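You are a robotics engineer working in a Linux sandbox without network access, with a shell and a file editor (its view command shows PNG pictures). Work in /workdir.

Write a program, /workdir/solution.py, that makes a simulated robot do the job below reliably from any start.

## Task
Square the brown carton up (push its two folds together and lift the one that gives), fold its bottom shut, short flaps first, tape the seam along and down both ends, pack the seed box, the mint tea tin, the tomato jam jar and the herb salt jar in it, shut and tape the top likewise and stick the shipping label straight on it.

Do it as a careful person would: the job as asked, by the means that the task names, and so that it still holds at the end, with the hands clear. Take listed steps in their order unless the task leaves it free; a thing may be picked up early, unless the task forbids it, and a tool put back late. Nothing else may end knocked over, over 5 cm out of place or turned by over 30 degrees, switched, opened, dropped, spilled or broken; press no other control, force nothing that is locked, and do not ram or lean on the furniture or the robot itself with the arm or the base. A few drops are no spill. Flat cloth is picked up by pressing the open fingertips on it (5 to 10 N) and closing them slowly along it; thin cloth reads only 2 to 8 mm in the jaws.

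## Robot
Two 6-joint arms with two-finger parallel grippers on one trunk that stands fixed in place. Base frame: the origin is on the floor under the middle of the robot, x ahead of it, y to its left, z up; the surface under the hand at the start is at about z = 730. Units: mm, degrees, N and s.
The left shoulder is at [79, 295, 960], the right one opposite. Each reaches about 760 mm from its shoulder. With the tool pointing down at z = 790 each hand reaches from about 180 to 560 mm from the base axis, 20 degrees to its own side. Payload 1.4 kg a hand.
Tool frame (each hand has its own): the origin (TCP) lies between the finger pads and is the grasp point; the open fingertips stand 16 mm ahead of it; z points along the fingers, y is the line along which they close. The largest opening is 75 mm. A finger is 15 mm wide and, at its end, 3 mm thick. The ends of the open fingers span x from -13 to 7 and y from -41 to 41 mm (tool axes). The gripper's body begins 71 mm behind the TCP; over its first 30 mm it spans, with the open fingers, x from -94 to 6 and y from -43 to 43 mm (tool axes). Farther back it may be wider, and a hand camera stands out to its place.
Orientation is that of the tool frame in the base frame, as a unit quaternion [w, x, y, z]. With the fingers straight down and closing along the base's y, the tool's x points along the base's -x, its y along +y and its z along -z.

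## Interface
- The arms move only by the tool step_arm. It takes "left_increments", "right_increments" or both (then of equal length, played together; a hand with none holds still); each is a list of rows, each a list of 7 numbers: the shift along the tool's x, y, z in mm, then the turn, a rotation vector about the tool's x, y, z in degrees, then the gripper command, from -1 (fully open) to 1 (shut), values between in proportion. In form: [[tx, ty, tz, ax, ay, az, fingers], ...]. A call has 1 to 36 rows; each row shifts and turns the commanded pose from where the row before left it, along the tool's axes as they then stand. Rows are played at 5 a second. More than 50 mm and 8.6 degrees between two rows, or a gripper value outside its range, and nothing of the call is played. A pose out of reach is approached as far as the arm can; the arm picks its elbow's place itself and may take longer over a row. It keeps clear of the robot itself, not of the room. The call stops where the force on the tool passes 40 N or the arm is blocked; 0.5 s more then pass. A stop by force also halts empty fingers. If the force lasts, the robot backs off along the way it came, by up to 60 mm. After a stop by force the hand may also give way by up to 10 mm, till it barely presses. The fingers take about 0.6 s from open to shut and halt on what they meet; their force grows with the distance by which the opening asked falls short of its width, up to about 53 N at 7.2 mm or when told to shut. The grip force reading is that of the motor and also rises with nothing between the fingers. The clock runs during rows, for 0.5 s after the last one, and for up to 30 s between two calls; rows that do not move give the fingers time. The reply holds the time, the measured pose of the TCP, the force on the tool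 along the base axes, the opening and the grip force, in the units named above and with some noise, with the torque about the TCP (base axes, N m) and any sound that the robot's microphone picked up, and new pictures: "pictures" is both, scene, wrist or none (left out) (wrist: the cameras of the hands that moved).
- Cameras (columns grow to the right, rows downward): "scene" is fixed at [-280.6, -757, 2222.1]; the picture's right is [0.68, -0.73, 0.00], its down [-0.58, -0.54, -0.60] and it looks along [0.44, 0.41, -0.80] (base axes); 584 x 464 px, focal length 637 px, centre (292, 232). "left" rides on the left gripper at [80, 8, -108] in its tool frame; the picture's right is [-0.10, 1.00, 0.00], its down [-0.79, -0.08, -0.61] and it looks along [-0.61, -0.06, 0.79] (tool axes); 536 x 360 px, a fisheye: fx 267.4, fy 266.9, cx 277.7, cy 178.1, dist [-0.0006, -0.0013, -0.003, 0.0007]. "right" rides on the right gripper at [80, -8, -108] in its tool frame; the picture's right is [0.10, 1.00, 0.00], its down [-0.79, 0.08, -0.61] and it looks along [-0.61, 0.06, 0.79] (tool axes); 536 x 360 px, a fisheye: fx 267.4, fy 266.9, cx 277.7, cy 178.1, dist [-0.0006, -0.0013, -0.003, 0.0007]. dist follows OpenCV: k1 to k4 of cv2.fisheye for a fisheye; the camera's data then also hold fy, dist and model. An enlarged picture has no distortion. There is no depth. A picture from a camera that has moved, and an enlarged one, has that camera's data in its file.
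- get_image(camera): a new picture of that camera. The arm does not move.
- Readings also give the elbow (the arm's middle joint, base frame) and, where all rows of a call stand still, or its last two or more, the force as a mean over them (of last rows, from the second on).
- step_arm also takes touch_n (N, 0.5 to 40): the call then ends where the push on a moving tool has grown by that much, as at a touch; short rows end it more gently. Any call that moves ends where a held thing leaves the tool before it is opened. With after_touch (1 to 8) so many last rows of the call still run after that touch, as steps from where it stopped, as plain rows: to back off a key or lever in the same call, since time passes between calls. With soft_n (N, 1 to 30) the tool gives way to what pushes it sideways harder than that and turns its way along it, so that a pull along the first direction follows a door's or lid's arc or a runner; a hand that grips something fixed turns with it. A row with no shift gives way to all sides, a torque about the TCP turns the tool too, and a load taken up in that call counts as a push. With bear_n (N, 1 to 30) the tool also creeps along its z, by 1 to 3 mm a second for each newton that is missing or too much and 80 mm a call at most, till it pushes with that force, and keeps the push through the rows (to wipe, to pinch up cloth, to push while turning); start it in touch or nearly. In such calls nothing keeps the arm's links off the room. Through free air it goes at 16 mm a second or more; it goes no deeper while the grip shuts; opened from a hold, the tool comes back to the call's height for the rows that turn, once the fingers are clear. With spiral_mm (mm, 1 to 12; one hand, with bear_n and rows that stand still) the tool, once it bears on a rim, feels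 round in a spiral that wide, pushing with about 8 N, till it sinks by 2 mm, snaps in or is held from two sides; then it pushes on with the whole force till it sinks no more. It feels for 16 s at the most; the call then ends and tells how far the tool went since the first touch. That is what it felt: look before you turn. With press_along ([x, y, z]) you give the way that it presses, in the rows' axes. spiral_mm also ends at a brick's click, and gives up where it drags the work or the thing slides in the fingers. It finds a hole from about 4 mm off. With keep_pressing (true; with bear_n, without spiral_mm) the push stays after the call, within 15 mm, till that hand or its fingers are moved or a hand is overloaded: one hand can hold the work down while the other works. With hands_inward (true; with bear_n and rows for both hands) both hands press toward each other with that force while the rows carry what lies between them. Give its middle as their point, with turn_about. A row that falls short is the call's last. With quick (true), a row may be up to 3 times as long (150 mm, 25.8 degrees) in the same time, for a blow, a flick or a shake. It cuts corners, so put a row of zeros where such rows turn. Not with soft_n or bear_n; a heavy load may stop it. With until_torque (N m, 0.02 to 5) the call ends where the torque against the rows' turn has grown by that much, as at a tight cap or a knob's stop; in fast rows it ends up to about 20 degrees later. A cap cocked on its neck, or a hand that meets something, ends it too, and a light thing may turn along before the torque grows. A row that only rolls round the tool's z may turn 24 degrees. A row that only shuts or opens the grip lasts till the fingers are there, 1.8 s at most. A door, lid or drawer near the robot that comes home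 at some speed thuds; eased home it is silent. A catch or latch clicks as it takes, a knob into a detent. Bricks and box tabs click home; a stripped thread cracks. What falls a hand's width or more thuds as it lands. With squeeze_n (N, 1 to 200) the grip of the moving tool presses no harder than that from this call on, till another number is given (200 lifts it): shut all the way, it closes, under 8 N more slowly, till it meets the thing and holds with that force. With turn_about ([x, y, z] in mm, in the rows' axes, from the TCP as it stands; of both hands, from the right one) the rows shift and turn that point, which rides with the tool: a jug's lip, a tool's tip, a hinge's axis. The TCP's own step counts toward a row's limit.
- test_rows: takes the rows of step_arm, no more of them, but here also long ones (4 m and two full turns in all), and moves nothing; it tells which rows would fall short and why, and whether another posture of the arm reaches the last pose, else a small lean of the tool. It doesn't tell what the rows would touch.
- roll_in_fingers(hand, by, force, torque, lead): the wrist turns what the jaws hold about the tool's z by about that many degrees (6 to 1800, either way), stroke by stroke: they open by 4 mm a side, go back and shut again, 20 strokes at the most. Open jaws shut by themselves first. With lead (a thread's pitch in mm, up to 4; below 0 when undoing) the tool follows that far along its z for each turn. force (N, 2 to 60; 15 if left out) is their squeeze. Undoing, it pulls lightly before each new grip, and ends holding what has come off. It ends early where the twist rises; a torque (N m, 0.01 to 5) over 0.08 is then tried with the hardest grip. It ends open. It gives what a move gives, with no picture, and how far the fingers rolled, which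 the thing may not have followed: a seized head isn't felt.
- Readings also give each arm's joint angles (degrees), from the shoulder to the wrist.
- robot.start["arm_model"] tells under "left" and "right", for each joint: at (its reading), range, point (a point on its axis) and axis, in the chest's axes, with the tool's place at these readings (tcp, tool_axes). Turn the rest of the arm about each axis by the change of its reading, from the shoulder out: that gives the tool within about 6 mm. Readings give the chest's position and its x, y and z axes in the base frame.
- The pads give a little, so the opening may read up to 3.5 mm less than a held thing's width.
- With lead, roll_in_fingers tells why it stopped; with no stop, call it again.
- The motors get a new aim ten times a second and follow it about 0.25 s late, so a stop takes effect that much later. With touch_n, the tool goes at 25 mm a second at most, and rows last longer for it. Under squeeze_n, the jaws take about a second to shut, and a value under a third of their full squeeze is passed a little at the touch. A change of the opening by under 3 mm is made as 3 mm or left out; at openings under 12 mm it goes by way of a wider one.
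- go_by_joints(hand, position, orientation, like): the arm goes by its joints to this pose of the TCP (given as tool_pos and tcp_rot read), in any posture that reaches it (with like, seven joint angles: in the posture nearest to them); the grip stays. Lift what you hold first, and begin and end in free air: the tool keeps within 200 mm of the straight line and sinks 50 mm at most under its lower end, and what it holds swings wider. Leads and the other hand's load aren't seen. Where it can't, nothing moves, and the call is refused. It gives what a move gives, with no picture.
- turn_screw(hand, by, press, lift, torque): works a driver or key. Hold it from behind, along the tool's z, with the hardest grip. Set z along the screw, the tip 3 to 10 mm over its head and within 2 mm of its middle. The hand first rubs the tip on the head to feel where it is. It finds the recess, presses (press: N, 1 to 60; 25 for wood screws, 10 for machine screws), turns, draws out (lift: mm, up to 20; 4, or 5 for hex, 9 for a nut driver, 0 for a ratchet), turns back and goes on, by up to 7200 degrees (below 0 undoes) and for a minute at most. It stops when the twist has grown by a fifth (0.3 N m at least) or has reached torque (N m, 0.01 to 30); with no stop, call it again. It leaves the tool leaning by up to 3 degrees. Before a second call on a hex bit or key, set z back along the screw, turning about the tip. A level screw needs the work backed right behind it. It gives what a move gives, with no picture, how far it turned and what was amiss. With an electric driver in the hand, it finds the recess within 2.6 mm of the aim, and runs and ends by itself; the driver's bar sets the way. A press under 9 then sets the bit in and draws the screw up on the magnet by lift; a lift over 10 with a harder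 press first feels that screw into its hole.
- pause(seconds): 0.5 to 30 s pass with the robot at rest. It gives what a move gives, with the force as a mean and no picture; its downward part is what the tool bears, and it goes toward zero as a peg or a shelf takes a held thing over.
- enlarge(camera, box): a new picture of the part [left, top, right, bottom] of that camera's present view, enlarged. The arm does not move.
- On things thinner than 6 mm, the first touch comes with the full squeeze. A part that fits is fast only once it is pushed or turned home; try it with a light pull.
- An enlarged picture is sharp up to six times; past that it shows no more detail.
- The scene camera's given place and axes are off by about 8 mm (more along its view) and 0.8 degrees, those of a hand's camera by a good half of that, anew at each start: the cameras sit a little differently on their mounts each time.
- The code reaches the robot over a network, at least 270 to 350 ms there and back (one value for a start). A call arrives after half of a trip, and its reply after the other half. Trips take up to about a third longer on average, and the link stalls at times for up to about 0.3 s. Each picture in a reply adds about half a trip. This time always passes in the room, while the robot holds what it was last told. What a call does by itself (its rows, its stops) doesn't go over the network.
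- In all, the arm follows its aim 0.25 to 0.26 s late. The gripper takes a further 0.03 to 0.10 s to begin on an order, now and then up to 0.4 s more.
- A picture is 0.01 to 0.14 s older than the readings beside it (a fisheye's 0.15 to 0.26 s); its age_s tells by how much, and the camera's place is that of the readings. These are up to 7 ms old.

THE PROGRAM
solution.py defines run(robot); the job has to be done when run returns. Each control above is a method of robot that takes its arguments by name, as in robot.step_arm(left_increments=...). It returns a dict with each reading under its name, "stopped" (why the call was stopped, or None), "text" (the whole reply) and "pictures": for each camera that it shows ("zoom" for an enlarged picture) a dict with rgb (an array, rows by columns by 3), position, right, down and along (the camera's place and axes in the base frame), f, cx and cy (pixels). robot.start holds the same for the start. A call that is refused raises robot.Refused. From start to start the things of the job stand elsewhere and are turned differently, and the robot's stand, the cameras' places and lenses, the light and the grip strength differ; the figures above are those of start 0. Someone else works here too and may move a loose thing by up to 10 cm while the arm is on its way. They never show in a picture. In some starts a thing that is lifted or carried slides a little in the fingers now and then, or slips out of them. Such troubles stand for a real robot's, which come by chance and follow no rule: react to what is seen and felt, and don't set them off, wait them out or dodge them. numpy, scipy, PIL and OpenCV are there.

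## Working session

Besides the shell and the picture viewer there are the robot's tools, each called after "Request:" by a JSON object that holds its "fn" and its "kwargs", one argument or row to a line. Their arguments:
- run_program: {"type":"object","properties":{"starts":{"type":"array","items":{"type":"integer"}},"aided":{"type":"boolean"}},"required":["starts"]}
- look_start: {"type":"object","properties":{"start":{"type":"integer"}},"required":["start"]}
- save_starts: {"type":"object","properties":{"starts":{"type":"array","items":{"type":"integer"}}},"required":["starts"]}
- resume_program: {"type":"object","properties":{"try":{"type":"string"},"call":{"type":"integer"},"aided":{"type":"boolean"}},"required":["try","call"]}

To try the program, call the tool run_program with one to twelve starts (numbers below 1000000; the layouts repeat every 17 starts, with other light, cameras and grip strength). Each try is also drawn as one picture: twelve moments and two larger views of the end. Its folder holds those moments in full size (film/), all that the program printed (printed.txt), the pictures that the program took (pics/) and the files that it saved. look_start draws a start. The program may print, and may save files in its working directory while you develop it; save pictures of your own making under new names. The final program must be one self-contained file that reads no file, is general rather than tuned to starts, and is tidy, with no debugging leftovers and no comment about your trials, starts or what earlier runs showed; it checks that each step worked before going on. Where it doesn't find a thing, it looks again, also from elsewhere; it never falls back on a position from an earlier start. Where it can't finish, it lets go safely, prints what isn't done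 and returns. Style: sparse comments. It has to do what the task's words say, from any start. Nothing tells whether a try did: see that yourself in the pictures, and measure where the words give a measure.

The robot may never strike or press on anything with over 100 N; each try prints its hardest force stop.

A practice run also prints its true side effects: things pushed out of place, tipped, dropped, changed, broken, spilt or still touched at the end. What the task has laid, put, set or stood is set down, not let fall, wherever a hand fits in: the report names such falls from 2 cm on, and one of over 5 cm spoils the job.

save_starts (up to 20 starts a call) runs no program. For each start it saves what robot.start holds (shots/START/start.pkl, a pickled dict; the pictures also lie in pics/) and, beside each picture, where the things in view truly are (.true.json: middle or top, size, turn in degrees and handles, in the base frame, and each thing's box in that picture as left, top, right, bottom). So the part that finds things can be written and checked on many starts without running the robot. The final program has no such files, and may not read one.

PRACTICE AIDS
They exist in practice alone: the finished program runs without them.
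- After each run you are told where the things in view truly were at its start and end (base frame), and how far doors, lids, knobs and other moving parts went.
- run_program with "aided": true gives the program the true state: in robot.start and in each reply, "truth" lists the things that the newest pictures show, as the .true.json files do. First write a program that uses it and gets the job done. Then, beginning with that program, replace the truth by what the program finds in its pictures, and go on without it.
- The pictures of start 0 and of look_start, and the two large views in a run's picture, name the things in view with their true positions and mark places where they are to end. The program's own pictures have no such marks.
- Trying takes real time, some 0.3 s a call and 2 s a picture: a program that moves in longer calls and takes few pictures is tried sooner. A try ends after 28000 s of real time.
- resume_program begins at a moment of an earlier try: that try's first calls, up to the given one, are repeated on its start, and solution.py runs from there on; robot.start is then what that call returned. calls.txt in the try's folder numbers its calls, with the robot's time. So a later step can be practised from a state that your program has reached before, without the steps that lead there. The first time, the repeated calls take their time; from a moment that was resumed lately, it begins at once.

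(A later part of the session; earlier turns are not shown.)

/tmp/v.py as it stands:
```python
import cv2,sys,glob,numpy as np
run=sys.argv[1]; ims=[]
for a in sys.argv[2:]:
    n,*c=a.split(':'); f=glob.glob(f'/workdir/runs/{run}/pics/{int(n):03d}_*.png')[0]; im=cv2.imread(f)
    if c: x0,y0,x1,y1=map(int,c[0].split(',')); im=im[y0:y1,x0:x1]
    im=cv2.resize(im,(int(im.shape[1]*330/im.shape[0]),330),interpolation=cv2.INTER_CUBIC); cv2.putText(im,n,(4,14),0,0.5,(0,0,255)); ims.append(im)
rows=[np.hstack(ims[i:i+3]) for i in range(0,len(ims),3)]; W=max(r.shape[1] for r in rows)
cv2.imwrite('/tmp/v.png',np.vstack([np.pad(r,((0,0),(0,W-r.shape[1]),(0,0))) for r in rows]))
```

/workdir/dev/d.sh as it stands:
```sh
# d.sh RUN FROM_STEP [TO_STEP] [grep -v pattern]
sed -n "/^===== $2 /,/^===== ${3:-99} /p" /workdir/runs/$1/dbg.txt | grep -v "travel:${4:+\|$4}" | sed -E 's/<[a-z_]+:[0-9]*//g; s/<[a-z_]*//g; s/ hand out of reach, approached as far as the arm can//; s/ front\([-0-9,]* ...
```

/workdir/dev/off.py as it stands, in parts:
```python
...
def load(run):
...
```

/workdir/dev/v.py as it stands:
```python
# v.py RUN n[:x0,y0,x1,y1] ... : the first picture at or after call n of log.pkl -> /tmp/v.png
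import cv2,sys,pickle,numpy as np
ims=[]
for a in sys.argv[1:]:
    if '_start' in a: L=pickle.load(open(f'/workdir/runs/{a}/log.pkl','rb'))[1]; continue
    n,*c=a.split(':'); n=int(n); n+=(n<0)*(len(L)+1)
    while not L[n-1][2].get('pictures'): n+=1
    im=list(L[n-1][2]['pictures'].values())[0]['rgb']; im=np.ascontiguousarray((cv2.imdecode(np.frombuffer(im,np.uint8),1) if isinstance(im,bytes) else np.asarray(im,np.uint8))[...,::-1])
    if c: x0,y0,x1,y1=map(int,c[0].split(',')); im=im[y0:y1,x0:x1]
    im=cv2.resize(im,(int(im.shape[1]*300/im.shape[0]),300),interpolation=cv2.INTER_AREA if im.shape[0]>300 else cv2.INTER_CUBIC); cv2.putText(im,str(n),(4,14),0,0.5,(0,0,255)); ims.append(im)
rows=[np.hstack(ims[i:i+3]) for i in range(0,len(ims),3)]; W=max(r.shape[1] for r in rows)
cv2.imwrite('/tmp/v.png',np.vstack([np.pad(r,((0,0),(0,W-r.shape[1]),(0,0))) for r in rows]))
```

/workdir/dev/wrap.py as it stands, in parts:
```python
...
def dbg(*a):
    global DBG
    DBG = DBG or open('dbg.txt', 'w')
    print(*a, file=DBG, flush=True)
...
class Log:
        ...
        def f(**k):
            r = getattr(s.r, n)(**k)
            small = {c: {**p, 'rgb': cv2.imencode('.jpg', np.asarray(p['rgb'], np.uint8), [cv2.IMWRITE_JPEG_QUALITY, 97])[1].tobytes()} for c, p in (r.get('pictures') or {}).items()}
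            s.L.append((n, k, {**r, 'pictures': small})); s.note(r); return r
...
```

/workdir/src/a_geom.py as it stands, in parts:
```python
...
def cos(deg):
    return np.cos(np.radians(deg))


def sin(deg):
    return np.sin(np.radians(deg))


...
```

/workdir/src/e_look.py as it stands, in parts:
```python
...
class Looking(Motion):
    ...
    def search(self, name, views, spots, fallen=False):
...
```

View /tmp/v2.png

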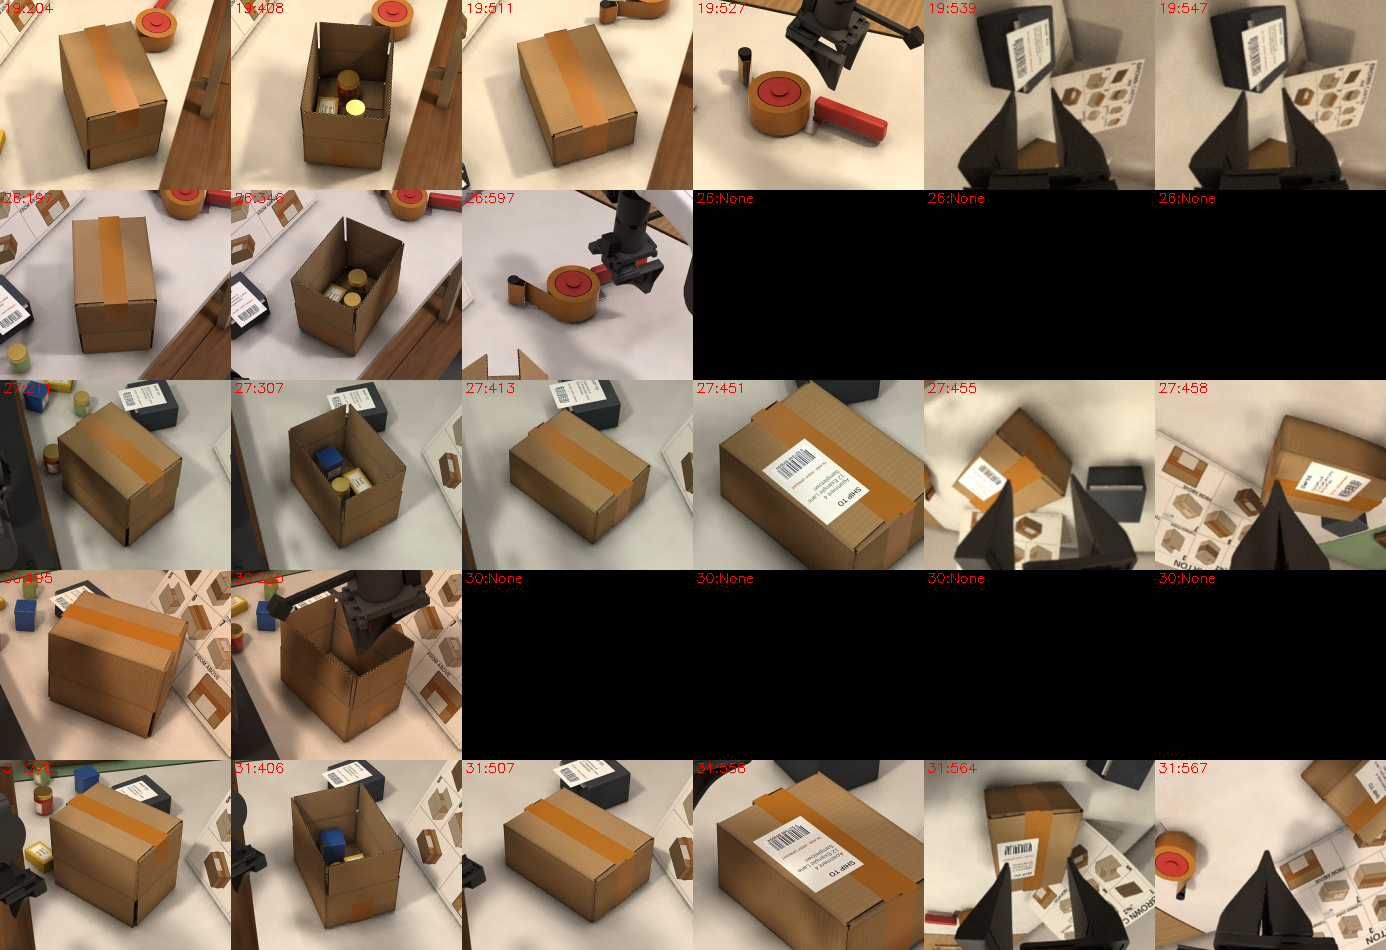

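View /tmp/v.png

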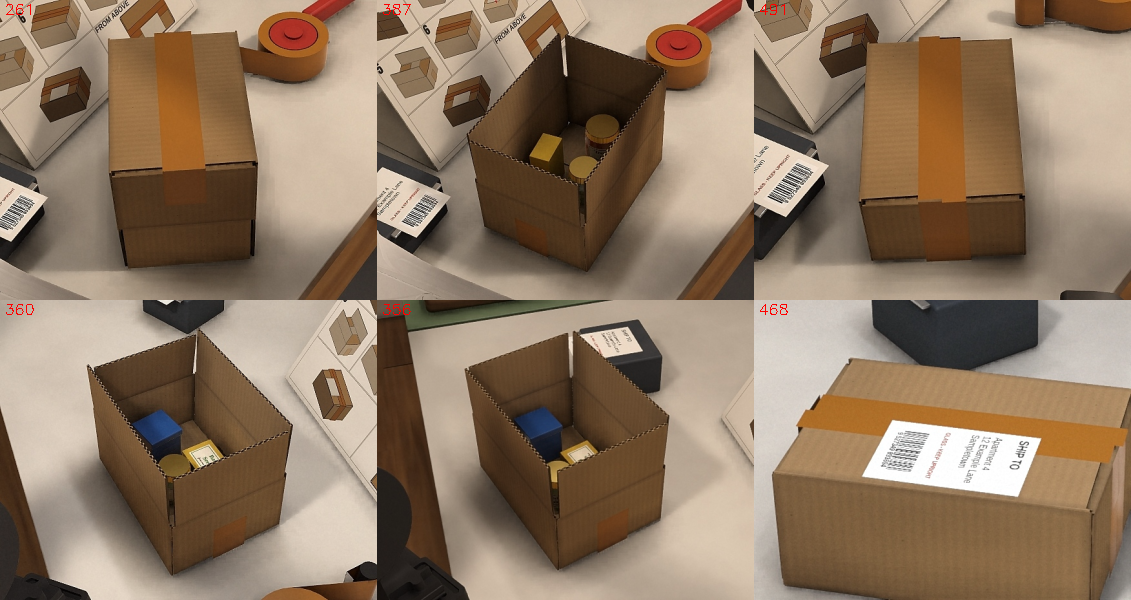

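```bash
cd /workdir && W=170 sh dev/d.sh 067_start33 3 4 | head -90; sed -n '/def fold_short/,/def carry/p' src/i_carton.py
```

```text
===== 3 fold the bottom shut call 92
place_for (416,-155,1)
option left 68
option right 35
  97 t348 true_up:1684 L(497,-125,972) f(-1,-0,2) w45 R(333,-192,962) f(-0,-0,1) w44 
  98 t350 true_up:1685 L(496,-125,971) f(0,0,1) w3 R(336,-191,962) f(0,0,1) w3 
  99 t353 true_up:1687 L(496,-102,971) f(3,-3,2) w3 R(338,-215,962) f(-2,2,0) w3 
  100 t355 true_up:1688 L(497,-118,971) f(-5,3,-0) w3 R(336,-198,963) f(3,-0,0) w3 
  101 t358 true_up:1689 L(502,-119,1018) f(-5,3,-2) w40 R(334,-199,1009) f(-2,-0,-0) w40 
    fit (417,-157,1,91,-0,-4,-4,4) q0.64 n257 [0.5 0.7 0.3 0.6 3.5 1.5 1.1 1.1] 3
    fit (417,-157,1,91,2,58,-4,58) q0.54 n212 [0.5 0.7 0.3 0.6 3.8 2.8 1.1 2.8] 3
    fit (417,-159,1,92,3,-4,-4,5) q0.65 n355 [0.5 0.6 0.3 0.5 3.  1.5 1.1 1. ] 4
    fit (417,-159,1,92,3,-3,-4,5) q0.65 n352 [0.5 0.6 0.3 0.5 3.  1.5 1.1 1. ] 4
    fit (418,-158,1,92,-1,-3,-3,5) q0.66 n359 [0.6 0.6 0.3 0.5 3.6 1.6 1.1 1. ] 4
    fit (417,-158,1,91,4,60,-4,58) q0.54 n280 [0.5 0.6 0.3 0.5 2.6 2.3 1.1 2.8] 4
    fit (417,-158,1,91,3,61,-4,55) q0.55 n283 [0.5 0.6 0.3 0.5 2.5 2.4 1.1 2.3] 4
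    fit (417,-158,1,91,-3,-2,-3,4) q0.69 n472 [0.5 0.5 0.2 0.5 1.1 1.2 0.9 1. ] 5
    fit (417,-158,1,91,-3,-1,-3,4) q0.69 n474 [0.5 0.5 0.2 0.5 1.1 1.2 0.9 1. ] 5
    fit (393,-157,-18,96,-4,-2,-15,-1) q0.34 n257 [1.  0.7 0.6 0.6 1.4 2.  3.  1.3] 5
    fit (417,-158,1,91,-2,61,-3,58) q0.58 n382 [0.5 0.6 0.3 0.5 1.1 2.4 0.9 2.8] 5
    fit (392,-158,-18,97,-3,57,-15,58) q0.29 n186 [1.  0.8 0.6 0.8 1.4 2.2 2.9 2.8] 5
BOX (417,-158,1,91,-3,-1,-3,4) true 
place_for (417,-158,1)
option left 0
option right 8
  115 t415 fold_short:1706 L(412,-15,955) f(3,-2,1) w40 R(420,-302,958) f(0,0,1) w40 
  116 t420 fold_short:1707 L(418,-101,892) f(-0,-1,4) w40 R(419,-217,890) f(-3,1,2) w40 
  117 t423 fold_short:1708 L(417,-61,958) f(3,-3,1) w40 R(420,-258,957) f(2,-0,-0) w40 
  118 t425 rise:399 L(422,-65,999) f(-4,1,-2) w40 R(423,-261,995) f(-2,1,-1) w40 
    fit (417,-163,1,90,-0,58,-4,60) q0.69 n274 [0.5 0.8 0.3 0.7 1.3 2.8 0.9 1.1] 3
    fit (417,-163,1,90,-25,-0,-4,-0) q0.61 n263 [0.5 0.8 0.3 0.7 2.3 2.8 0.9 2.8] 3
BOX (417,-163,1,90,-0,58,-4,60) true 
place_for (417,-163,1)
option left 75
option left 75
option right 88
  128 t463 fold_long:1721 L(500,-85,962) f(-3,2,1) w44 R(394,-100,967) f(-1,-1,1) w0 
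  129 t465 fold_long:1722 L(501,-85,963) f(-2,1,1) w3 
  130 t468 fold_long:1724 L(499,-85,964) f(4,-2,2) w3 R(392,-99,908) f(-1,-2,6) w0 
  131 t471 fold_long:1725 L(461,-83,950) f(2,-0,1) w3 
  132 t473 fold_long:1726 R(395,-98,1001) f(0,0,-1) w0 
  133 t477 fold_long:1727 L(443,-85,925) f(-0,2,4) w3 R(448,-182,963) f(-1,0,2) w0 
  134 t479 fold_long:1728 R(445,-183,928) f(-1,-1,5) w0 
  135 t481 fold_long:1729 L(445,-84,930) f(0,1,3) w14 
  136 t483 fold_long:1730 L(429,-36,923) f(2,-1,-2) w14 
  137 t486 fold_long:1731 R(445,-184,916) f(0,1,5) w0 L(332,-29,981) f(3,-1,-0) w44 
  138 t489 fold_long:1736 L(334,-87,963) f(-1,1,0) w44 
  139 t491 fold_long:1737 L(334,-88,964) f(-0,1,0) w3 
  140 t494 fold_long:1739 L(372,-87,953) f(-3,2,2) w3 
  141 t497 fold_long:1740 R(449,-186,1002) f(1,0,-1) w0 
  142 t501 fold_long:1741 L(405,-87,946) f(2,7,20) w3 
  143 t504 fold_long:1742 L(373,-87,948) f(2,-1,0) w22 
  144 t505 fold_long:1743 L(385,-33,953) f(-1,-1,-3) w22 
    fit (428,-149,-9,90,30,87,50,87) q0.73 n292 [0.5 0.8 0.3 0.7 1.8 2.8 0.5 2.8] 3
    fit (428,-149,-9,90,29,87,50,87) q0.73 n292 [0.5 0.8 0.3 0.7 1.6 2.8 0.5 2.8] 3
    fit (429,-150,-9,90,28,59,-8,56) q0.46 n182 [0.6 0.8 0.3 0.7 1.9 2.  3.5 2.1] 3
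BOX (428,-149,-9,90,30,87,50,87) true 
place_for (425,-150,0)
option left 0
option right -8
option left 0
option right -8
  153 t540 hold_sides:1768 L(454,-29,876) f(-3,0,0) w0 R(414,-272,877) f(2,-1,-0) w0 
  154 t542 hold_sides:1769 L(452,-34,877) f(1,9,1) w0 R(414,-268,878) f(1,-9,-1) w0 
  155 t545 carry:1778 L(424,-32,877) f(-1,9,2) w0 R(431,-270,878) f(0,-7,0) w0 
  156 t547 carry:1779 L(432,5,879) f(2,-2,-2) w0 R(432,-306,882) f(-2,2,0) w0 
    fit (423,-154,1,90,30,87,49,87) q0.78 n221 [0.5 1.  0.3 0.9 1.8 2.8 0.6 2.8] 2
    fit (423,-154,1,90,30,87,49,87) q0.78 n221 [0.5 1.  0.3 0.9 1.8 2.8 0.6 2.8] 2
    fit (423,-154,1,90,30,87,49,87) q0.78 n221 [0.5 1.  0.3 0.9 1.8 2.8 0.6 2.8] 2
BOX (423,-154,1,90,30,87,49,87) true 
place_for (423,-154,1)
option left 75
option left 82
option right 88
  162 t567 fold_long:1734 R(447,-173,917) f(-2,0,5) w0 
  164 t576 fold_long:1736 L(336,-76,963) f(-2,3,1) w44 
  165 t579 fold_long:1737 L(341,-77,965) f(-1,1,0) w0 
  166 t580 attempt:1584 L(341,-78,965) f(-0,1,1) w24 R(449,-173,916) f(-3,-1,3) w24 
  167 t583 attempt:1587 L(340,-33,1022) f(-1,0,-2) w24 
  168 t585 attempt:1587 R(451,-194,1006) f(-0,1,-1) w24 
    fit (432,-166,0,91,29,87,50,87) q0.85 n328 [0.5 0.8 0.3 0.7 1.5 2.8 0.6 2.8] 3
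    fit (433,-166,0,91,28,87,50,87) q0.84 n324 [0.5 0.8 0.3 0.7 1.5 2.8 0.6 2.8] 3
    fit (433,-167,0,91,28,58,1,59) q0.63 n241 [0.6 0.8 0.3 0.7 1.6 2.8 3.1 2. ] 3
BOX (432,-166,0,91,29,87,50,87) true 
place_for (432,-166,0)
option left 75
option left 75
option right 88
  176 t611 fold_long:1734 R(457,-186,916) f(-3,0,4) w0 
  178 t620 fold_long:1736 L(350,-88,963) f(-2,2,1) w44 
    def fold_short(self):
        C, most = self.crease_frame(), 115 if self.top == ON_FLAPS else 105
        turn = {h: self.option(SHORT_FLAPS[h], C) for h in SIDE}
        push = lambda h, angle, force: short_push(C, h, angle, turn[h], force)
        self.approach({h: shifted(push(h, -20, 0).T, 35 * Z) for h in SIDE}, 40)
        self.both(push, [(-18, 0)], mm=15, hold=1)
        self.both(push, [(0, 0), (15, 2), (30, 3), (45, 3), (60, 3), (75, 3), (90, 3), (most, 3)], mm=10, hold=2)
        self.both(push, [(80, 0), (50, 0), (25, 0)], mm=12)
        self.rise(*SIDE, by=40)

    def fold_long(self):
        """The left hand folds the back flap, then the front flap; the right hand holds down what lies beneath."""
        C = self.crease_frame()
        tilt, azimuth = {s: self.option(PINCHING[s], C) for s in PINCHING}, self.option(IRONING, C)
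        back, front = (lambda angle, *k, s=s: long_pinch(C, s, angle, tilt[s], *k) for s in (1, -1))
        press = lambda *k: back_press(C, azimuth, *k)
        self.park('left')
        if self.box[6] < 25:
            self.travel('right', iron(C, 110), 0)
            self.travel('left', back(-4, 55), 44)
            self.move(left=back(-4), right=iron(C, 55), mm=15, hold=1)
            self.jaws('left', 20, 0, squeeze_n=200)
            self.check_pinch('left')
            self.move(left=back(0), right=iron(C, -8), mm=10, hold=2)
            self.move(left=[back(a) for a in (10, 20, 30, 45)], mm=8, deg=5, hold=1)
            self.move(right=[iron(C, 40), iron(C, 85)], mm=15)
            self.move(left=[back(a) for a in (55, 65, 78)], right=[iron(C, 85), press(70), press(50)], mm=15, deg=5, hold=1)
            self.move(right=press(14, 3), mm=8, hold=2)
            self.jaws('left', 14)
            self.move(left=back(78, 50), mm=15)
            self.move(right=press(CARD + 3, 9), left=[back(78, 58, 15), back(40, 60, 10), front(0, 60)], openings={'left': [44]}, deg=7.5)
        else:
            self.travel('right', press(85), 0)
            self.move(right=[press(45), press(14, 3), press(CARD + 3, 9)], mm=8)
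            self.travel('left', front(0, 60), 44)
        self.move(left=front(0), mm=15, hold=2)
        self.jaws('left', 20, 0, squeeze_n=200)
        self.check_pinch('left')
        self.move(left=[front(a) for a in (10, 20, 30, 40)], mm=8, deg=4, hold=2)
        self.move(right=[press(20), press(90)], mm=12)
        self.move(left=[front(a) for a in (52, 65, 80)], mm=8, deg=5, hold=4)
        self.move(left=front(49), deg=5, hold=3, openings={'left': (0, 0, 0, 0, 0, 22)})
        self.move(left=front(49, 55), mm=15)

    def fold_shut(self):
        pulls = [104, 112, 120, 128] if self.top == ON_FLAPS else []
        for _ in range(10):
            square, front, left, back, right = self.box[3:]
            if min(front, back) > 33:
                return
            if min(left, right) > 40 and square > 83:
                self.settle(FOLDING, leeway=3)
                self.attempt(self.fold_long)
                self.locate_standing(self.box, TENT, HALF, BEGUN, hands=['right'])
            elif pulls and not 87.5 < square < 95:
                self.settle(STANDING_UP, leeway=2)
                self.attempt(self.true_up, pulls.pop(0))
                self.locate_standing(self.box, OPEN, BEGUN, hands=['right'])
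            else:
                self.settle(FOLDING, leeway=2)
                self.attempt(self.fold_short)
                self.locate_standing(self.box, BEGUN, OPEN, hands=['left'])
        raise Trouble('the flaps do not stay folded')

    def hold_sides(self, C, x, z, turns):
        aim = lambda h, *k: side_grip(C, h, x, z, turns[h], *k)
        self.approach({h: aim(h, 32) for h in SIDE})
        self.both(aim, [(0,)], mm=10, hold=1)
        self.both(aim, [(0, 11)], mm=10, hold=2)

    def carry(self, goal):
```

```bash
cd /workdir && for s in 17 18 19 20 21 22 24 26 27 30 31 33; do echo "== $s"; grep -h -B0 'fold_long:17\(39\|41\|42\)' runs/067_start$s/dbg.txt | sed -E 's/<[a-z_]+:[0-9]*//g; s/<[a-z_]*//g' | awk '{printf "%s %s %s %s | ", $1,$4,$5,$6} END{print ""}' | cut -c1-220; grep -h -A8 'fold_long:1743' runs/067_start$s/dbg.txt | grep BOX | tr '\n' ' '; echo; done; grep -n "def long_pinch" -A14 src/f_poses.py; grep -n "def back_press" -A6 src/f_poses.py;  grep -n "^PINCHING\|^IRONING\|^FOLDING" -A2 src/f_poses.py
```

```text
== 17
112 L(372,-66,955) f(-3,2,1) w3 | --    | 114 L(391,-65,925) f(-2,1,2) w3 | 115 L(375,-66,949) f(2,-1,-1) w22 | --    | 400 L(448,-76,878) f(-2,1,1) w3 | --    | 402 L(470,-76,846) f(-1,-0,1) w3 | 403 L(453,-77,870) f(2,
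BOX (423,-136,-1,91,39,87,50,87) true  BOX (492,-147,-2,89,39,87,50,87) true  
== 18
151 L(390,-45,956) f(-2,0,1) w2 | --    | 153 L(408,-43,927) f(-2,0,2) w2 | 154 L(393,-44,950) f(2,-1,-1) w22 | --    | 383 L(396,-89,879) f(-1,1,1) w3 | --    | 385 L(415,-93,846) f(-1,-0,1) w3 | 386 L(399,-91,872) f(2,
BOX (435,-111,-3,88,39,87,53,87) true  BOX (423,-172,-11,89,38,87,54,87) true  
== 19
126 L(395,-68,953) f(-2,0,1) w3 | --    | 128 L(412,-68,924) f(-2,0,2) w3 | 129 L(397,-68,948) f(2,-1,-1) w22 | --    | 451 L(451,-60,875) f(-3,2,1) w3 | --    | 453 L(473,-62,845) f(-0,-1,1) w3 | 454 L(458,-62,868) f(2,
BOX (441,-133,-1,90,40,87,50,87) true  BOX (495,-143,-2,88,40,87,52,87) true  
== 20
113 L(381,-36,955) f(-3,1,2) w2 | --    | 115 L(399,-36,924) f(-2,0,3) w2 | 116 L(385,-36,946) f(2,-1,-1) w22 | --    | 417 L(373,-112,880) f(-2,1,2) w3 | --    | 419 L(394,-117,848) f(-1,0,2) w3 | 420 L(377,-113,869) f(
BOX (427,-101,-4,91,39,87,49,87) true  BOX (403,-188,-10,91,38,88,48,87) true  
== 21
158 L(383,-65,955) f(-2,1,3) w3 | --    | 160 L(403,-64,923) f(-0,0,2) w3 | 161 L(386,-64,948) f(2,-1,-1) w22 | --    | 395 L(389,-91,878) f(-1,0,2) w3 | --    | 397 L(411,-95,847) f(-1,0,1) w3 | 398 L(392,-91,872) f(2,-
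BOX (427,-132,-3,89,40,87,51,87) true  BOX (420,-173,-8,92,38,88,49,87) true  
== 22
102 L(384,-33,955) f(-2,1,1) w3 | --    | 104 L(402,-31,925) f(-1,0,2) w3 | 105 L(387,-32,949) f(2,-1,-1) w22 | --    | 365 L(443,-79,878) f(-3,5,1) w3 | --    | 367 L(464,-81,846) f(-2,1,1) w3 | 368 L(443,-80,873) f(3,-
BOX (426,-95,-3,91,40,87,52,87) true  BOX (480,-162,-1,89,39,87,54,87) true  
== 24
160 L(381,-77,955) f(-3,1,0) w3 | --    | 162 L(399,-75,926) f(-2,0,2) w3 | 163 L(383,-76,949) f(2,-1,-1) w22 | --    | 431 L(424,-99,877) f(-3,3,1) w3 | --    | 433 L(445,-100,845) f(-1,1,1) w3 | 434 L(428,-100,872) f(2
BOX (427,-144,-0,90,41,87,51,87) true  BOX (469,-178,1,88,42,87,52,87) true  
== 26
128 L(373,-66,955) f(-2,0,2) w3 | --    | 130 L(392,-65,926) f(-2,-0,3) w3 | 131 L(377,-65,948) f(2,-1,-1) w22 | --    | 390 L(440,-66,879) f(-3,1,2) w3 | --    | 392 L(461,-67,847) f(-1,-0,2) w3 | 393 L(445,-67,870) f(2
BOX (423,-130,-1,90,40,87,50,87) true  BOX (485,-142,-1,88,40,87,51,87) true  
== 27
144 L(345,-115,956) f(-2,1,2) w2 | --    | 146 L(362,-117,925) f(-1,1,2) w2 | 147 L(346,-114,949) f(2,-1,-1) w22 | --    | 345 L(381,-121,874) f(-4,4,0) w3 | --    | 347 L(402,-125,844) f(-1,1,2) w3 | 348 L(381,-121,867)
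BOX (380,-188,-10,91,41,88,51,87) true  BOX (416,-209,-9,89,40,87,52,87) true  
== 30
135 L(374,-59,956) f(-4,9,2) w3 | --    | 137 L(389,-61,924) f(-0,1,2) w3 | 138 L(371,-60,948) f(2,-1,-1) w22 | 
BOX (413,-151,-1,91,41,87,51,87) true  
== 31
165 L(366,-64,956) f(-3,1,3) w3 | --    | 167 L(387,-64,927) f(-1,0,4) w2 | 168 L(372,-65,947) f(2,-1,-1) w22 | --    | 448 L(402,-108,879) f(-3,3,2) w3 | --    | 450 L(424,-111,850) f(-2,1,3) w3 | 451 L(408,-110,870) f(
BOX (417,-131,-5,89,39,87,48,87) true  BOX (443,-193,-8,90,37,88,50,87) true  
== 33
140 L(372,-87,953) f(-3,2,2) w3 | --    | 142 L(405,-87,946) f(2,7,20) w3 | 143 L(373,-87,948) f(2,-1,0) w22 | 
BOX (428,-149,-9,90,30,87,50,87) true  
76:def long_pinch(C, side, angle, tilt, back=0, up=0):
77-    """The left hand on the end of the back flap (side 1) or of the front flap (side -1)."""
78-    fold = rot(Y, -side * angle)
79-    R = fold @ pointing(-90, tilt)
80-    return touch(C, vec(side * WIDE, 80, up) + fold @ (side * CARD / 2, 0, 47) - back * R[:, 2], R, vec(7, 0, 16))
81-
82-
83-def truing_pinch(C, hand, square, tilt, up=0, flap=0):
84-    """The left hand on the back flap or the right hand on the front flap of the skewed carton."""
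85-    s, R = SIDE[hand], pointing(-90 * SIDE[hand], tilt)
86-    spot = s * vec(WIDE * sin(square) + CARD / 2 - 66 * sin(flap), 48 - WIDE * cos(square), 0) + (66 * cos(flap) + up) * Z
87-    return touch(C, spot, R, vec(0, 0, 0))
88-
89-
90-def iron(C, z):
95:def back_press(C, azimuth, z, force=0):
96-    return touch(C, (30, -25, z), pointing(azimuth, 29, 180), vec(-8, 0, 16), (0, 0, -force))
97-
98-
99-def spread(C, hand, tilt, x, up=0, force=0):
100-    """A fingertip inside the back flap (left hand) or the front flap (right hand)."""
101-    s = SIDE[hand]
151:PINCHING = {s: Reach('left', lambda C, tilt, s=s: [long_pinch(C, s, a, tilt, b) for a, b in ((-4, 50), (0, 0), (45, 0), (78, 0), (78, 45))], (75, 82, 68, 88), 10) for s in (1, -1)}
152:IRONING = Reach('right', lambda C, azimuth: [iron(C, 100), iron(C, -8), back_press(C, azimuth, 80), back_press(C, azimuth, CARD, 10)], (100, 95, 88))
153-SPREADING = {h: Reach(h, lambda C, tilt, h=h: [spread(C, h, tilt, 55, 45), spread(C, h, tilt, 92, 0, 3)], tilts) for h, tilts in (('left', (48, 55, 40)), ('right', (25, 35, 15)))}
154-BRIDGING = Reach('left', lambda C, tilt: [bridge(C, 70, tilt), bridge(C, 0, tilt, 21)], (32, 40, 48, 24), 75)
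--
171:FOLDING = Task([*PINCHING.values(), IRONING, *SHORT_FLAPS.values(), *CARRYING.values()], (0, -8, 8))
172-STANDING_UP = FOLDING._replace(reaches=FOLDING.reaches + [PUTTING_DOWN, *TRUING.values()])
173-TAPING = Task([ROLLING, PINNING, BRIDGING, *CARRYING.values()], (36, 31, 41, 26))
```

```bash
cd /workdir && python3 - <<'E'
import pickle
L=pickle.load(open('runs/067_start33/log.pkl','rb'))[1]
for n in (140,141,142,143): print(n, L[n-1][2]['text'][:700],'\n')
print([ (i+1,list(L[i][2]['pictures'])) for i in range(140,182) if L[i][2]['pictures']])
E
ls runs/067_start33/film; python3 dev/v.py 067_start33 145 147 148 157 169 171
```

```text
140 clock: 494.4
left_tool_pos: [381.0, -81.7, 957.8]
left_tcp_rot: [0.241, 0.366, 0.687, -0.58]
left_force: [-2.7, 2.3, 1.4]
left_mean force: [-2.57, 1.83, 2.0]
left_ft_torque: [0.39, -0.3, 0.0]
left_width: 2.7
left_grasp_force: 54.0
left_joint angles: [32.3, 29.1, 0.0, 106.3, -20.0, 29.3, 16.7]
left_elbow: [185.9, 220.9, 1191.0]
right_tool_pos: [456.7, -188.0, 929.4]
right_tcp_rot: [-0.167, 0.704, 0.669, 0.167]
right_force: [-0.5, 1.1, 3.7]
right_mean force: [-0.75, 0.67, 4.64]
right_ft_torque: [0.04, 0.01, -0.01]
right_width: 0.0
right_grasp_force: 41.6
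right_joint angles: [-0.5, 28.8, 0.0, 88.8, 61.9, 62.7, 92.6]
right_elbow: [207.1, -300.9, 1190.9]
left joints allow a turn about the tool's  

141 clock: 497.0
left_tool_pos: [380.3, -81.4, 958.8]
left_tcp_rot: [0.237, 0.363, 0.687, -0.583]
left_force: [-2.9, 1.3, 1.7]
left_ft_torque: [0.24, -0.2, 0.09]
left_width: 2.7
left_grasp_force: 54.2
left_joint angles: [32.2, 29.2, 0.0, 106.3, -20.1, 29.0, 17.5]
left_elbow: [185.9, 220.9, 1191.0]
right_tool_pos: [452.6, -188.7, 1017.8]
right_tcp_rot: [-0.169, 0.703, 0.669, 0.173]
right_force: [0.6, 0.5, -1.1]
right_ft_torque: [-0.03, -0.03, -0.05]
right_width: 0.0
right_grasp_force: 42.0
right_joint angles: [-0.8, 26.0, 0.0, 73.0, 80.4, 62.0, 92.2]
right_elbow: [196.0, -301.9, 1197.0]
right joints allow a turn about the tool's z of: [20.0, -60.0]
chest position: [0.2, -0.0, 960.0]
chest axes: [ 

142 clock: 500.7
left_tool_pos: [414.6, -84.5, 952.8]
left_tcp_rot: [-0.116, -0.214, -0.663, 0.708]
left_force: [2.0, 5.9, 19.7]
left_mean force: [1.52, 6.79, 19.67]
left_ft_torque: [1.9, -2.03, 0.54]
left_width: 3.0
left_grasp_force: 53.9
left_joint angles: [28.3, 48.5, 0.0, 98.5, -61.6, 19.8, 67.2]
left_elbow: [252.0, 196.9, 1135.0]
right_tool_pos: [451.4, -188.6, 1018.8]
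right_tcp_rot: [-0.172, 0.704, 0.668, 0.171]
right_force: [0.5, 1.1, -0.8]
right_mean force: [-0.51, 0.23, -1.15]
right_ft_torque: [0.0, -0.01, -0.04]
right_width: 0.0
right_grasp_force: 41.9
right_joint angles: [-0.8, 26.0, 0.0, 72.8, 81.0, 62.0, 92.2]
right_elbow: [196.0, -301.9, 1197.0]
left joints allow a turn about the t 

143 clock: 503.6
left_tool_pos: [383.0, -82.8, 952.3]
left_tcp_rot: [0.177, 0.313, 0.7, -0.617]
left_force: [0.8, -1.1, 1.0]
left_mean force: [1.57, -1.07, 0.36]
left_ft_torque: [0.01, -0.05, -0.03]
left_width: 21.9
left_grasp_force: 1.3
left_joint angles: [31.3, 33.6, 0.0, 103.9, -23.2, 25.1, 27.7]
left_elbow: [201.9, 214.0, 1180.0]
right_tool_pos: [451.5, -188.6, 1019.0]
right_tcp_rot: [-0.172, 0.704, 0.668, 0.171]
right_force: [-0.1, -0.1, -1.2]
right_mean force: [0.3, 0.07, -1.13]
right_ft_torque: [-0.03, 0.01, -0.03]
right_width: 0.0
right_grasp_force: 41.8
right_joint angles: [-0.8, 26.0, 0.0, 72.8, 81.0, 62.0, 92.2]
right_elbow: [196.0, -301.9, 1197.0]
left joints allow a turn about the t 

[(147, ['zoom']), (148, ['right']), (150, ['right']), (159, ['zoom']), (160, ['right']), (171, ['zoom']), (172, ['right']), (174, ['right'])]
00_0s.png
01_31s.png
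02_75s.png
03_126s.png
04_159s.png
05_212s.png
06_293s.png
07_366s.png
08_471s.png
09_585s.png
10_764s.png
11_918s.png
```

View /tmp/v.png

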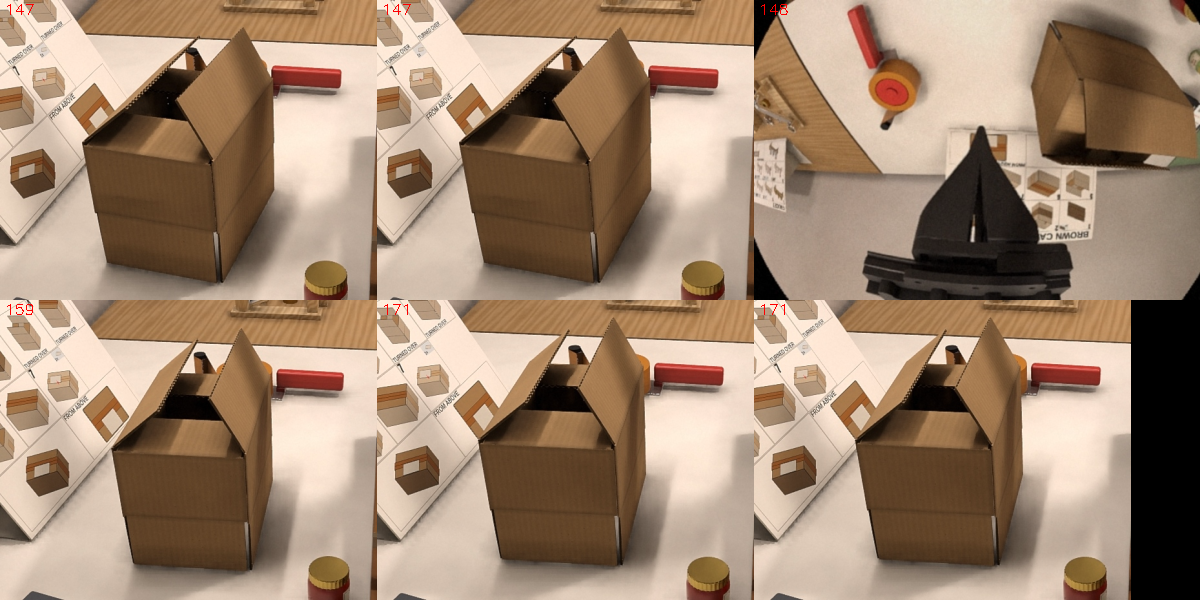

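```bash
cd /workdir && python3 - <<'E'
import pickle,re
for s in (33,17,18,20,27,30,31):
    L=pickle.load(open(f'runs/067_start{s}/log.pkl','rb'))[1]
    ns=[int(l.split()[0]) for l in open(f'runs/067_start{s}/dbg.txt') if 'fold_long:1741' in l]
    for n in ns[:1]:
        r=L[n-1][2]; print(s,n,r['left_tool_pos'],r['left_joint angles'],r['left_elbow'],r['left_ft_torque'], r['left_mean force'])
        if s==33: print(r['text'][680:])
E
sed -n 1,60p src/b_arm.py; grep -n "def balls" -A22 src/b_arm.py | head -60
```

```text
33 142 [414.6, -84.5, 952.8] [28.3, 48.5, 0.0, 98.5, -61.6, 19.8, 67.2] [252.0, 196.9, 1135.0] [1.9, -2.03, 0.54] [1.52, 6.79, 19.67]
w a turn about the tool's z of: [190.0, -40.0]
chest position: [0.0, 0.2, 960.0]
chest axes: [[1.0, 0.0, 0.0003], [0.0, 1.0, -0.0002], [-0.0003, 0.0002, 1.0]]
17 114 [378.1, -61.3, 937.4] [27.9, 44.6, 0.0, 112.0, -68.5, 20.3, 73.5] [241.9, 204.1, 1147.8] [0.2, -0.22, 0.05] [-1.61, 0.94, 2.42]
18 153 [417.4, -34.1, 929.2] [22.6, 46.0, 0.0, 107.4, -57.5, 18.5, 72.5] [253.9, 219.1, 1144.1] [0.05, -0.3, -0.05] [-1.98, 0.26, 2.15]
20 115 [411.8, -4.2, 923.2] [19.2, 45.2, 0.0, 115.1, -69.8, 18.4, 74.8] [255.9, 232.0, 1145.9] [0.12, -0.29, 0.01] [-1.74, 0.07, 3.09]
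27 146 [360.2, -115.4, 939.7] [34.7, 49.6, 0.0, 100.5, -61.5, 18.9, 75.1] [242.0, 173.7, 1131.2] [0.12, -0.25, 0.05] [-1.11, 1.25, 2.06]
30 137 [385.3, -39.4, 932.5] [24.8, 45.6, 0.0, 112.2, -66.5, 17.0, 81.9] [248.9, 212.0, 1145.3] [0.2, -0.28, 0.05] [-0.48, 0.85, 1.93]
31 167 [392.7, -54.7, 932.0] [26.2, 47.4, 0.0, 108.8, -67.4, 18.9, 79.3] [252.1, 205.0, 1139.0] [0.16, -0.14, 0.07] [-1.29, 0.35, 3.91]
# ---------------------------------------------------------------- arms

SIDE = {'left': 1.0, 'right': -1.0}
OTHER = {'left': 'right', 'right': 'left'}
Q_LOW, Q_HIGH = vec(-148, -88, 2, -88, 2, -118), vec(173, 118, 175, 88, 178, 118)
JOINT_STIFFNESS = vec(250, 400, 250, 20, 15, 9)  # N m per radian
FRICTION = vec(0.1, 0.22, 0.2, 0.5, 0.55, 0.55)  # degrees by which the joints stay behind
SAG = vec(0, 2.1, 0, 3.9, 13, 0)  # degrees that the readings miss, per metre of the hand's lever
TIP = vec(0, 0, 16)
BODY = [block((-200, 166), (-440, 440), (600, 892)), block((-105, -25), (-40, 40), (865, 1800))]

# A tool pose, and the force that the tool is to exert at one of its points.
Aim = namedtuple('Aim', 'T force at', defaults=((0, 0, 0), (0, 0, 0)))


def touch(F, place, R, point=TIP, force=(0, 0, 0)):
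    """Bring a point of the tool to a place; place, tool axes and force are given in the frame F."""
    return Aim(F @ pose(vec(*place) - R @ point, R), F[:3, :3] @ force, point)


def beads(a, b, radius):
    n = int(np.linalg.norm(np.subtract(b, a)) / radius) + 2
    return np.c_[np.linspace(a, b, n), np.full(n, radius)]


def balls_at(T, balls):
    return np.c_[apply(T, balls[:, :3]), balls[:, 3]]


EMPTY = np.zeros((0, 4))
FINGER = np.array([(3, 12, 4), (-4, 12, 4), (1, 2, 6), (-10, 0, 5), (-1, -12, 8), (-18, -12, 7), (-3, -30, 11),
                   (-22, -28, 10), (-38, -30, 8), (-6, -52, 13), (-30, -50, 13), (-55, -50, 12), (-84, -58, 11)], float)
PALM = np.vstack([beads((-8, y, -77), (-80, y, -77), 16) for y in (-29, 0, 29)]
                 + [beads((-44, 0, -100), (-44, 0, -166), 31), beads((-10, 0, -137), (70, 0, -128), 9), [(87, 0, -120, 19)]])
WRIST = np.vstack([beads((-74, 0, 0), (-30, 0, 10), 40), beads((0, 0, 0), (0, 0, 68), 32), [(18 * cos(a), 18 * sin(a), 87, 15) for a in range(0, 360, 60)]])


def hand_balls(opening):
    x, z, r = FINGER.T
    return np.vstack([np.c_[x, s * (opening / 2 + 0.8 * r), z, r] for s in (1, -1)] + [PALM])


class Arm:
    def __init__(self, name):
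        self.name, s = name, SIDE[name]
        self.base = pose((60, 300 * s, 919))
        self.points = np.array([(60, 0, 919), (80, 0, 960), (80, 0, 1224), (325, 0, 1284), (399, 0, 1284), (434, 0, 1284)]) + 300 * s * Y
        self.joint_axes = [-s * Z, Y, Y, Y, s * Z, -s * X]
        self.tool = pose((565.3, 300 * s, 1240), axes(X, -Z))
        self.mount, self.cmd, self.read = pose(), None, None
        self.set_errors(np.zeros(18))
        self.opening, self.last_stop, self.slack, self.adrift = 75.0, np.zeros(6), np.zeros(6), False
        self.release()

    def release(self):
        self.load, self.carried = [], EMPTY

    def set_errors(self, e):
        """How the true arm differs from its readings: at the base, in the joints and at the camera."""
        self.errors = np.array(e)
26:def balls_at(T, balls):
27-    return np.c_[apply(T, balls[:, :3]), balls[:, 3]]
28-
29-
30-EMPTY = np.zeros((0, 4))
31-FINGER = np.array([(3, 12, 4), (-4, 12, 4), (1, 2, 6), (-10, 0, 5), (-1, -12, 8), (-18, -12, 7), (-3, -30, 11),
32-                   (-22, -28, 10), (-38, -30, 8), (-6, -52, 13), (-30, -50, 13), (-55, -50, 12), (-84, -58, 11)], float)
33-PALM = np.vstack([beads((-8, y, -77), (-80, y, -77), 16) for y in (-29, 0, 29)]
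34-                 + [beads((-44, 0, -100), (-44, 0, -166), 31), beads((-10, 0, -137), (70, 0, -128), 9), [(87, 0, -120, 19)]])
35-WRIST = np.vstack([beads((-74, 0, 0), (-30, 0, 10), 40), beads((0, 0, 0), (0, 0, 68), 32), [(18 * cos(a), 18 * sin(a), 87, 15) for a in range(0, 360, 60)]])
36-
37-
38-def hand_balls(opening):
39-    x, z, r = FINGER.T
40-    return np.vstack([np.c_[x, s * (opening / 2 + 0.8 * r), z, r] for s in (1, -1)] + [PALM])
41-
42-
43-class Arm:
44-    def __init__(self, name):
45-        self.name, s = name, SIDE[name]
46-        self.base = pose((60, 300 * s, 919))
47-        self.points = np.array([(60, 0, 919), (80, 0, 960), (80, 0, 1224), (325, 0, 1284), (399, 0, 1284), (434, 0, 1284)]) + 300 * s * Y
48-        self.joint_axes = [-s * Z, Y, Y, Y, s * Z, -s * X]
--
123:    def balls(self, q, opening=None, carried=None):
124-        """Spheres (x, y, z, radius) that fill the arm, the hand and what it carries."""
125-        T, joints = self.true(q), self.chain(q + self.joint_error)[1]
126-        p = [pivot for pivot, _ in joints]
127-        knee = p[3] - 215 * rot(joints[2][1], 13.76) @ unit(p[3] - p[2])
128-        hand = np.vstack([hand_balls(self.opening if opening is None else opening), self.carried if carried is None else carried])
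129-        wrist = pose(p[4], axes(SIDE[self.name] * joints[4][1], p[4] - p[3]))
130-        links = np.vstack([beads(p[1] + 0.3 * (p[2] - p[1]), p[2], 40), beads(p[2] - 22 * joints[2][1], p[2] + 22 * joints[2][1], 45),
131-                           beads(p[2], knee, 45), beads(knee, p[3], 38), balls_at(wrist, WRIST)])
132-        return np.vstack([balls_at(self.base_error, links), balls_at(T, hand)])
133-
134:    def balls_now(self):
135-        return self.balls(self.solve(self.read)[0])
136-
137-
138-def clearance(balls, parts):
139-    return min([(p.distance(balls[:, :3]) - balls[:, 3]).min(initial=999) for p in parts], default=999)
140-
141-
142-def spacing(a, b):
143-    d2 = (a[:, :3] ** 2).sum(1)[:, None] + (b[:, :3] ** 2).sum(1) - 2 * a[:, :3] @ b[:, :3].T
144-    return (np.sqrt(d2.clip(0)) - a[:, 3:] - b[:, 3]).min()
145-
146-
147-class Motion:
148-    """Moves the arms in true coordinates and keeps track of what stands on the table."""
149-
150-    def __init__(self, robot):
151-        self.robot, self.heard, self.things = robot, [], {}
152-        self.arms = {h: Arm(h) for h in SIDE}
153-        self.left, self.right = self.arms.values()
154-        self.take(robot.start)
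155-        for arm in self.arms.values():
156-            arm.cmd = arm.read
```

```bash
cd /workdir && python3 - <<'E'
import re,numpy as np
for s in (17,18,19,20,21,22,24,26,27,30,31,33):
    ls=open(f'runs/067_start{s}/dbg.txt').read().splitlines()
    for i,l in enumerate(ls):
        if 'fold_long:1721' in l:
            b0=[x for x in ls[:i] if x.startswith('BOX')][-1]; b1=[x for x in ls[i:] if x.startswith('BOX')][0]
            v=lambda b: np.array(eval(b.split()[1]))
            def get(t):
                x=[x for x in ls[i:] if f'fold_long:{t}' in x][0]; m=re.search(r'L(\([-0-9,]*\)) f(\([-0-9,]*\))',x); return np.array(eval(m[1])),m[2]
            def rel(p,b):
                a=np.radians(b[2]); d=p[:2]-b[:2]; return np.round([d[0]*np.cos(a)+d[1]*np.sin(a),-d[0]*np.sin(a)+d[1]*np.cos(a),p[2]]).astype(int)
            print(s,v(b0)[:4],v(b1)[:4]-v(b0)[:4],'back',rel(get(1722)[0],v(b0)),get(1727)[1],'out',get(1730)[1],'front',rel(get(1737)[0],v(b0)),rel(get(1742)[0],v(b1)),get(1741)[1],v(b1)[4:],[x.split()[-1] for x in ls[i-5:i] if x.startswith('option')])
E
```

```text
17 [ 422 -141    2   87] [ 1  5 -3  4] back [ 84  76 964] (-2,5,12) out (2,-2,-1) front [-85  77 965] [-49  69 949] (-2,1,2) [39 87 50 87] ['82', '88']
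17 [ 498 -154   -1   92] [-6  7 -1 -3] back [ 82  76 890] (-2,1,2) out (2,-1,-2) front [-86  77 889] [-41  69 870] (-1,-0,1) [39 87 50 87] ['88', '88']
18 [ 436 -121    2   88] [-1 10 -5  0] back [ 86  78 967] (0,1,3) out (1,-1,-1) front [-80  78 966] [-45  65 950] (-2,0,2) [39 87 53 87] ['82', '88']
18 [ 426 -175  -10   90] [-3  3 -1 -1] back [ 86  75 889] (-2,-0,3) out (1,-1,-3) front [-82  77 890] [-39  75 872] (-1,-0,1) [38 87 54 87] ['88', '100']
19 [ 440 -145    3   88] [ 1 12 -4  2] back [ 87  78 965] (0,-0,3) out (1,-2,-2) front [-79  79 964] [-45  64 948] (-2,0,2) [40 87 50 87] ['82', '88']
19 [ 498 -145   -2   89] [-3  2  0 -1] back [ 84  80 883] (1,-1,3) out (1,-0,-2) front [-86  82 885] [-40  80 868] (-0,-1,1) [40 87 52 87] ['88', '88']
20 [ 429 -114    1   90] [-2 13 -5  1] back [ 84  75 963] (0,0,3) out (2,-2,-1) front [-84  77 963] [-46  62 946] (-2,0,3) [39 87 49 87] ['88', '88']
20 [ 404 -196  -10   91] [-1  8  0  0] back [ 86  75 887] (1,-1,3) out (1,-1,-2) front [-81  76 890] [-39  69 869] (-1,0,2) [38 88 48 87] ['88', '100']
21 [ 428 -144    1   91] [-1 12 -4 -2] back [ 86  79 964] (0,-0,3) out (1,-1,-1) front [-82  79 965] [-45  66 948] (-0,0,2) [40 87 51 87] ['82', '88']
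21 [ 421 -178  -10   90] [-1  5  2  2] back [ 84  80 889] (0,-1,2) out (1,-1,-2) front [-83  79 887] [-39  77 872] (-1,0,1) [38 88 49 87] ['88', '100']
22 [ 431 -110    2   88] [-5 15 -5  3] back [ 84  78 963] (0,-0,3) out (2,-1,-2) front [-81  77 966] [-42  61 949] (-1,0,2) [40 87 52 87] ['82', '88']
22 [ 485 -162   -1   91] [-5  0  0 -2] back [ 86  78 889] (-2,-1,3) out (2,-0,-3) front [-81  83 890] [-38  81 873] (-2,1,1) [39 87 54 87] ['82', '95']
24 [ 427 -154    3   89] [ 0 10 -3  1] back [ 87  79 966] (-0,1,2) out (1,-1,-2) front [-80  80 965] [-44  68 949] (-2,0,2) [41 87 51 87] ['82', '88']
24 [ 470 -179    0   90] [-1  1  1 -2] back [ 85  76 889] (-4,4,14) out (1,-1,-2) front [-84  79 889] [-40  79 872] (-1,1,1) [42 87 52 87] ['82', '95']
26 [ 422 -142    3   88] [ 1 12 -4  2] back [ 86  77 965] (0,-1,3) out (1,-1,-2) front [-82  78 966] [-47  64 948] (-2,-0,3) [40 87 50 87] ['82', '88']
26 [ 485 -147   -1   90] [ 0  5  0 -2] back [ 86  79 891] (-1,-1,3) out (2,-0,-3) front [-82  78 889] [-41  74 870] (-1,-0,2) [40 87 51 87] ['88', '95']
27 [ 376 -198   -8   91] [ 4 10 -2  0] back [ 87  79 966] (1,1,3) out (1,-2,-4) front [-81  79 967] [-46  67 949] (-1,1,2) [41 88 51 87] ['82', '95']
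27 [ 410 -206  -10   89] [ 6 -3  1  0] back [ 87  75 891] (-2,3,14) out (0,-1,-2) front [-82  78 885] [-48  81 867] (-1,1,2) [40 87 52 87] ['75', '100']
30 [ 414 -138    2   88] [ -1 -13  -3   3] back [ 90  73 969] (-3,5,13) out (2,-1,-2) front [-78  80 967] [-44  90 948] (-0,1,2) [41 87 51 87] ['82', '88']
31 [ 412 -143    0   91] [ 5 12 -5 -2] back [ 86  75 964] (-1,3,9) out (1,-1,-2) front [-82  79 965] [-51  62 947] (-1,0,4) [39 87 48 87] ['82', '88']
31 [ 438 -194   -8   89] [5 1 0 1] back [ 85  76 889] (0,-2,2) out (1,-2,-3) front [-85  78 888] [-46  77 870] (-2,1,3) [37 88 50 87] ['88', '100']
33 [ 417 -163    1   90] [ 11  14 -10   0] back [ 85  77 963] (-0,2,4) out (2,-1,-2) front [-82  76 964] [-64  53 948] (2,7,20) [30 87 50 87] ['75', '88']
```

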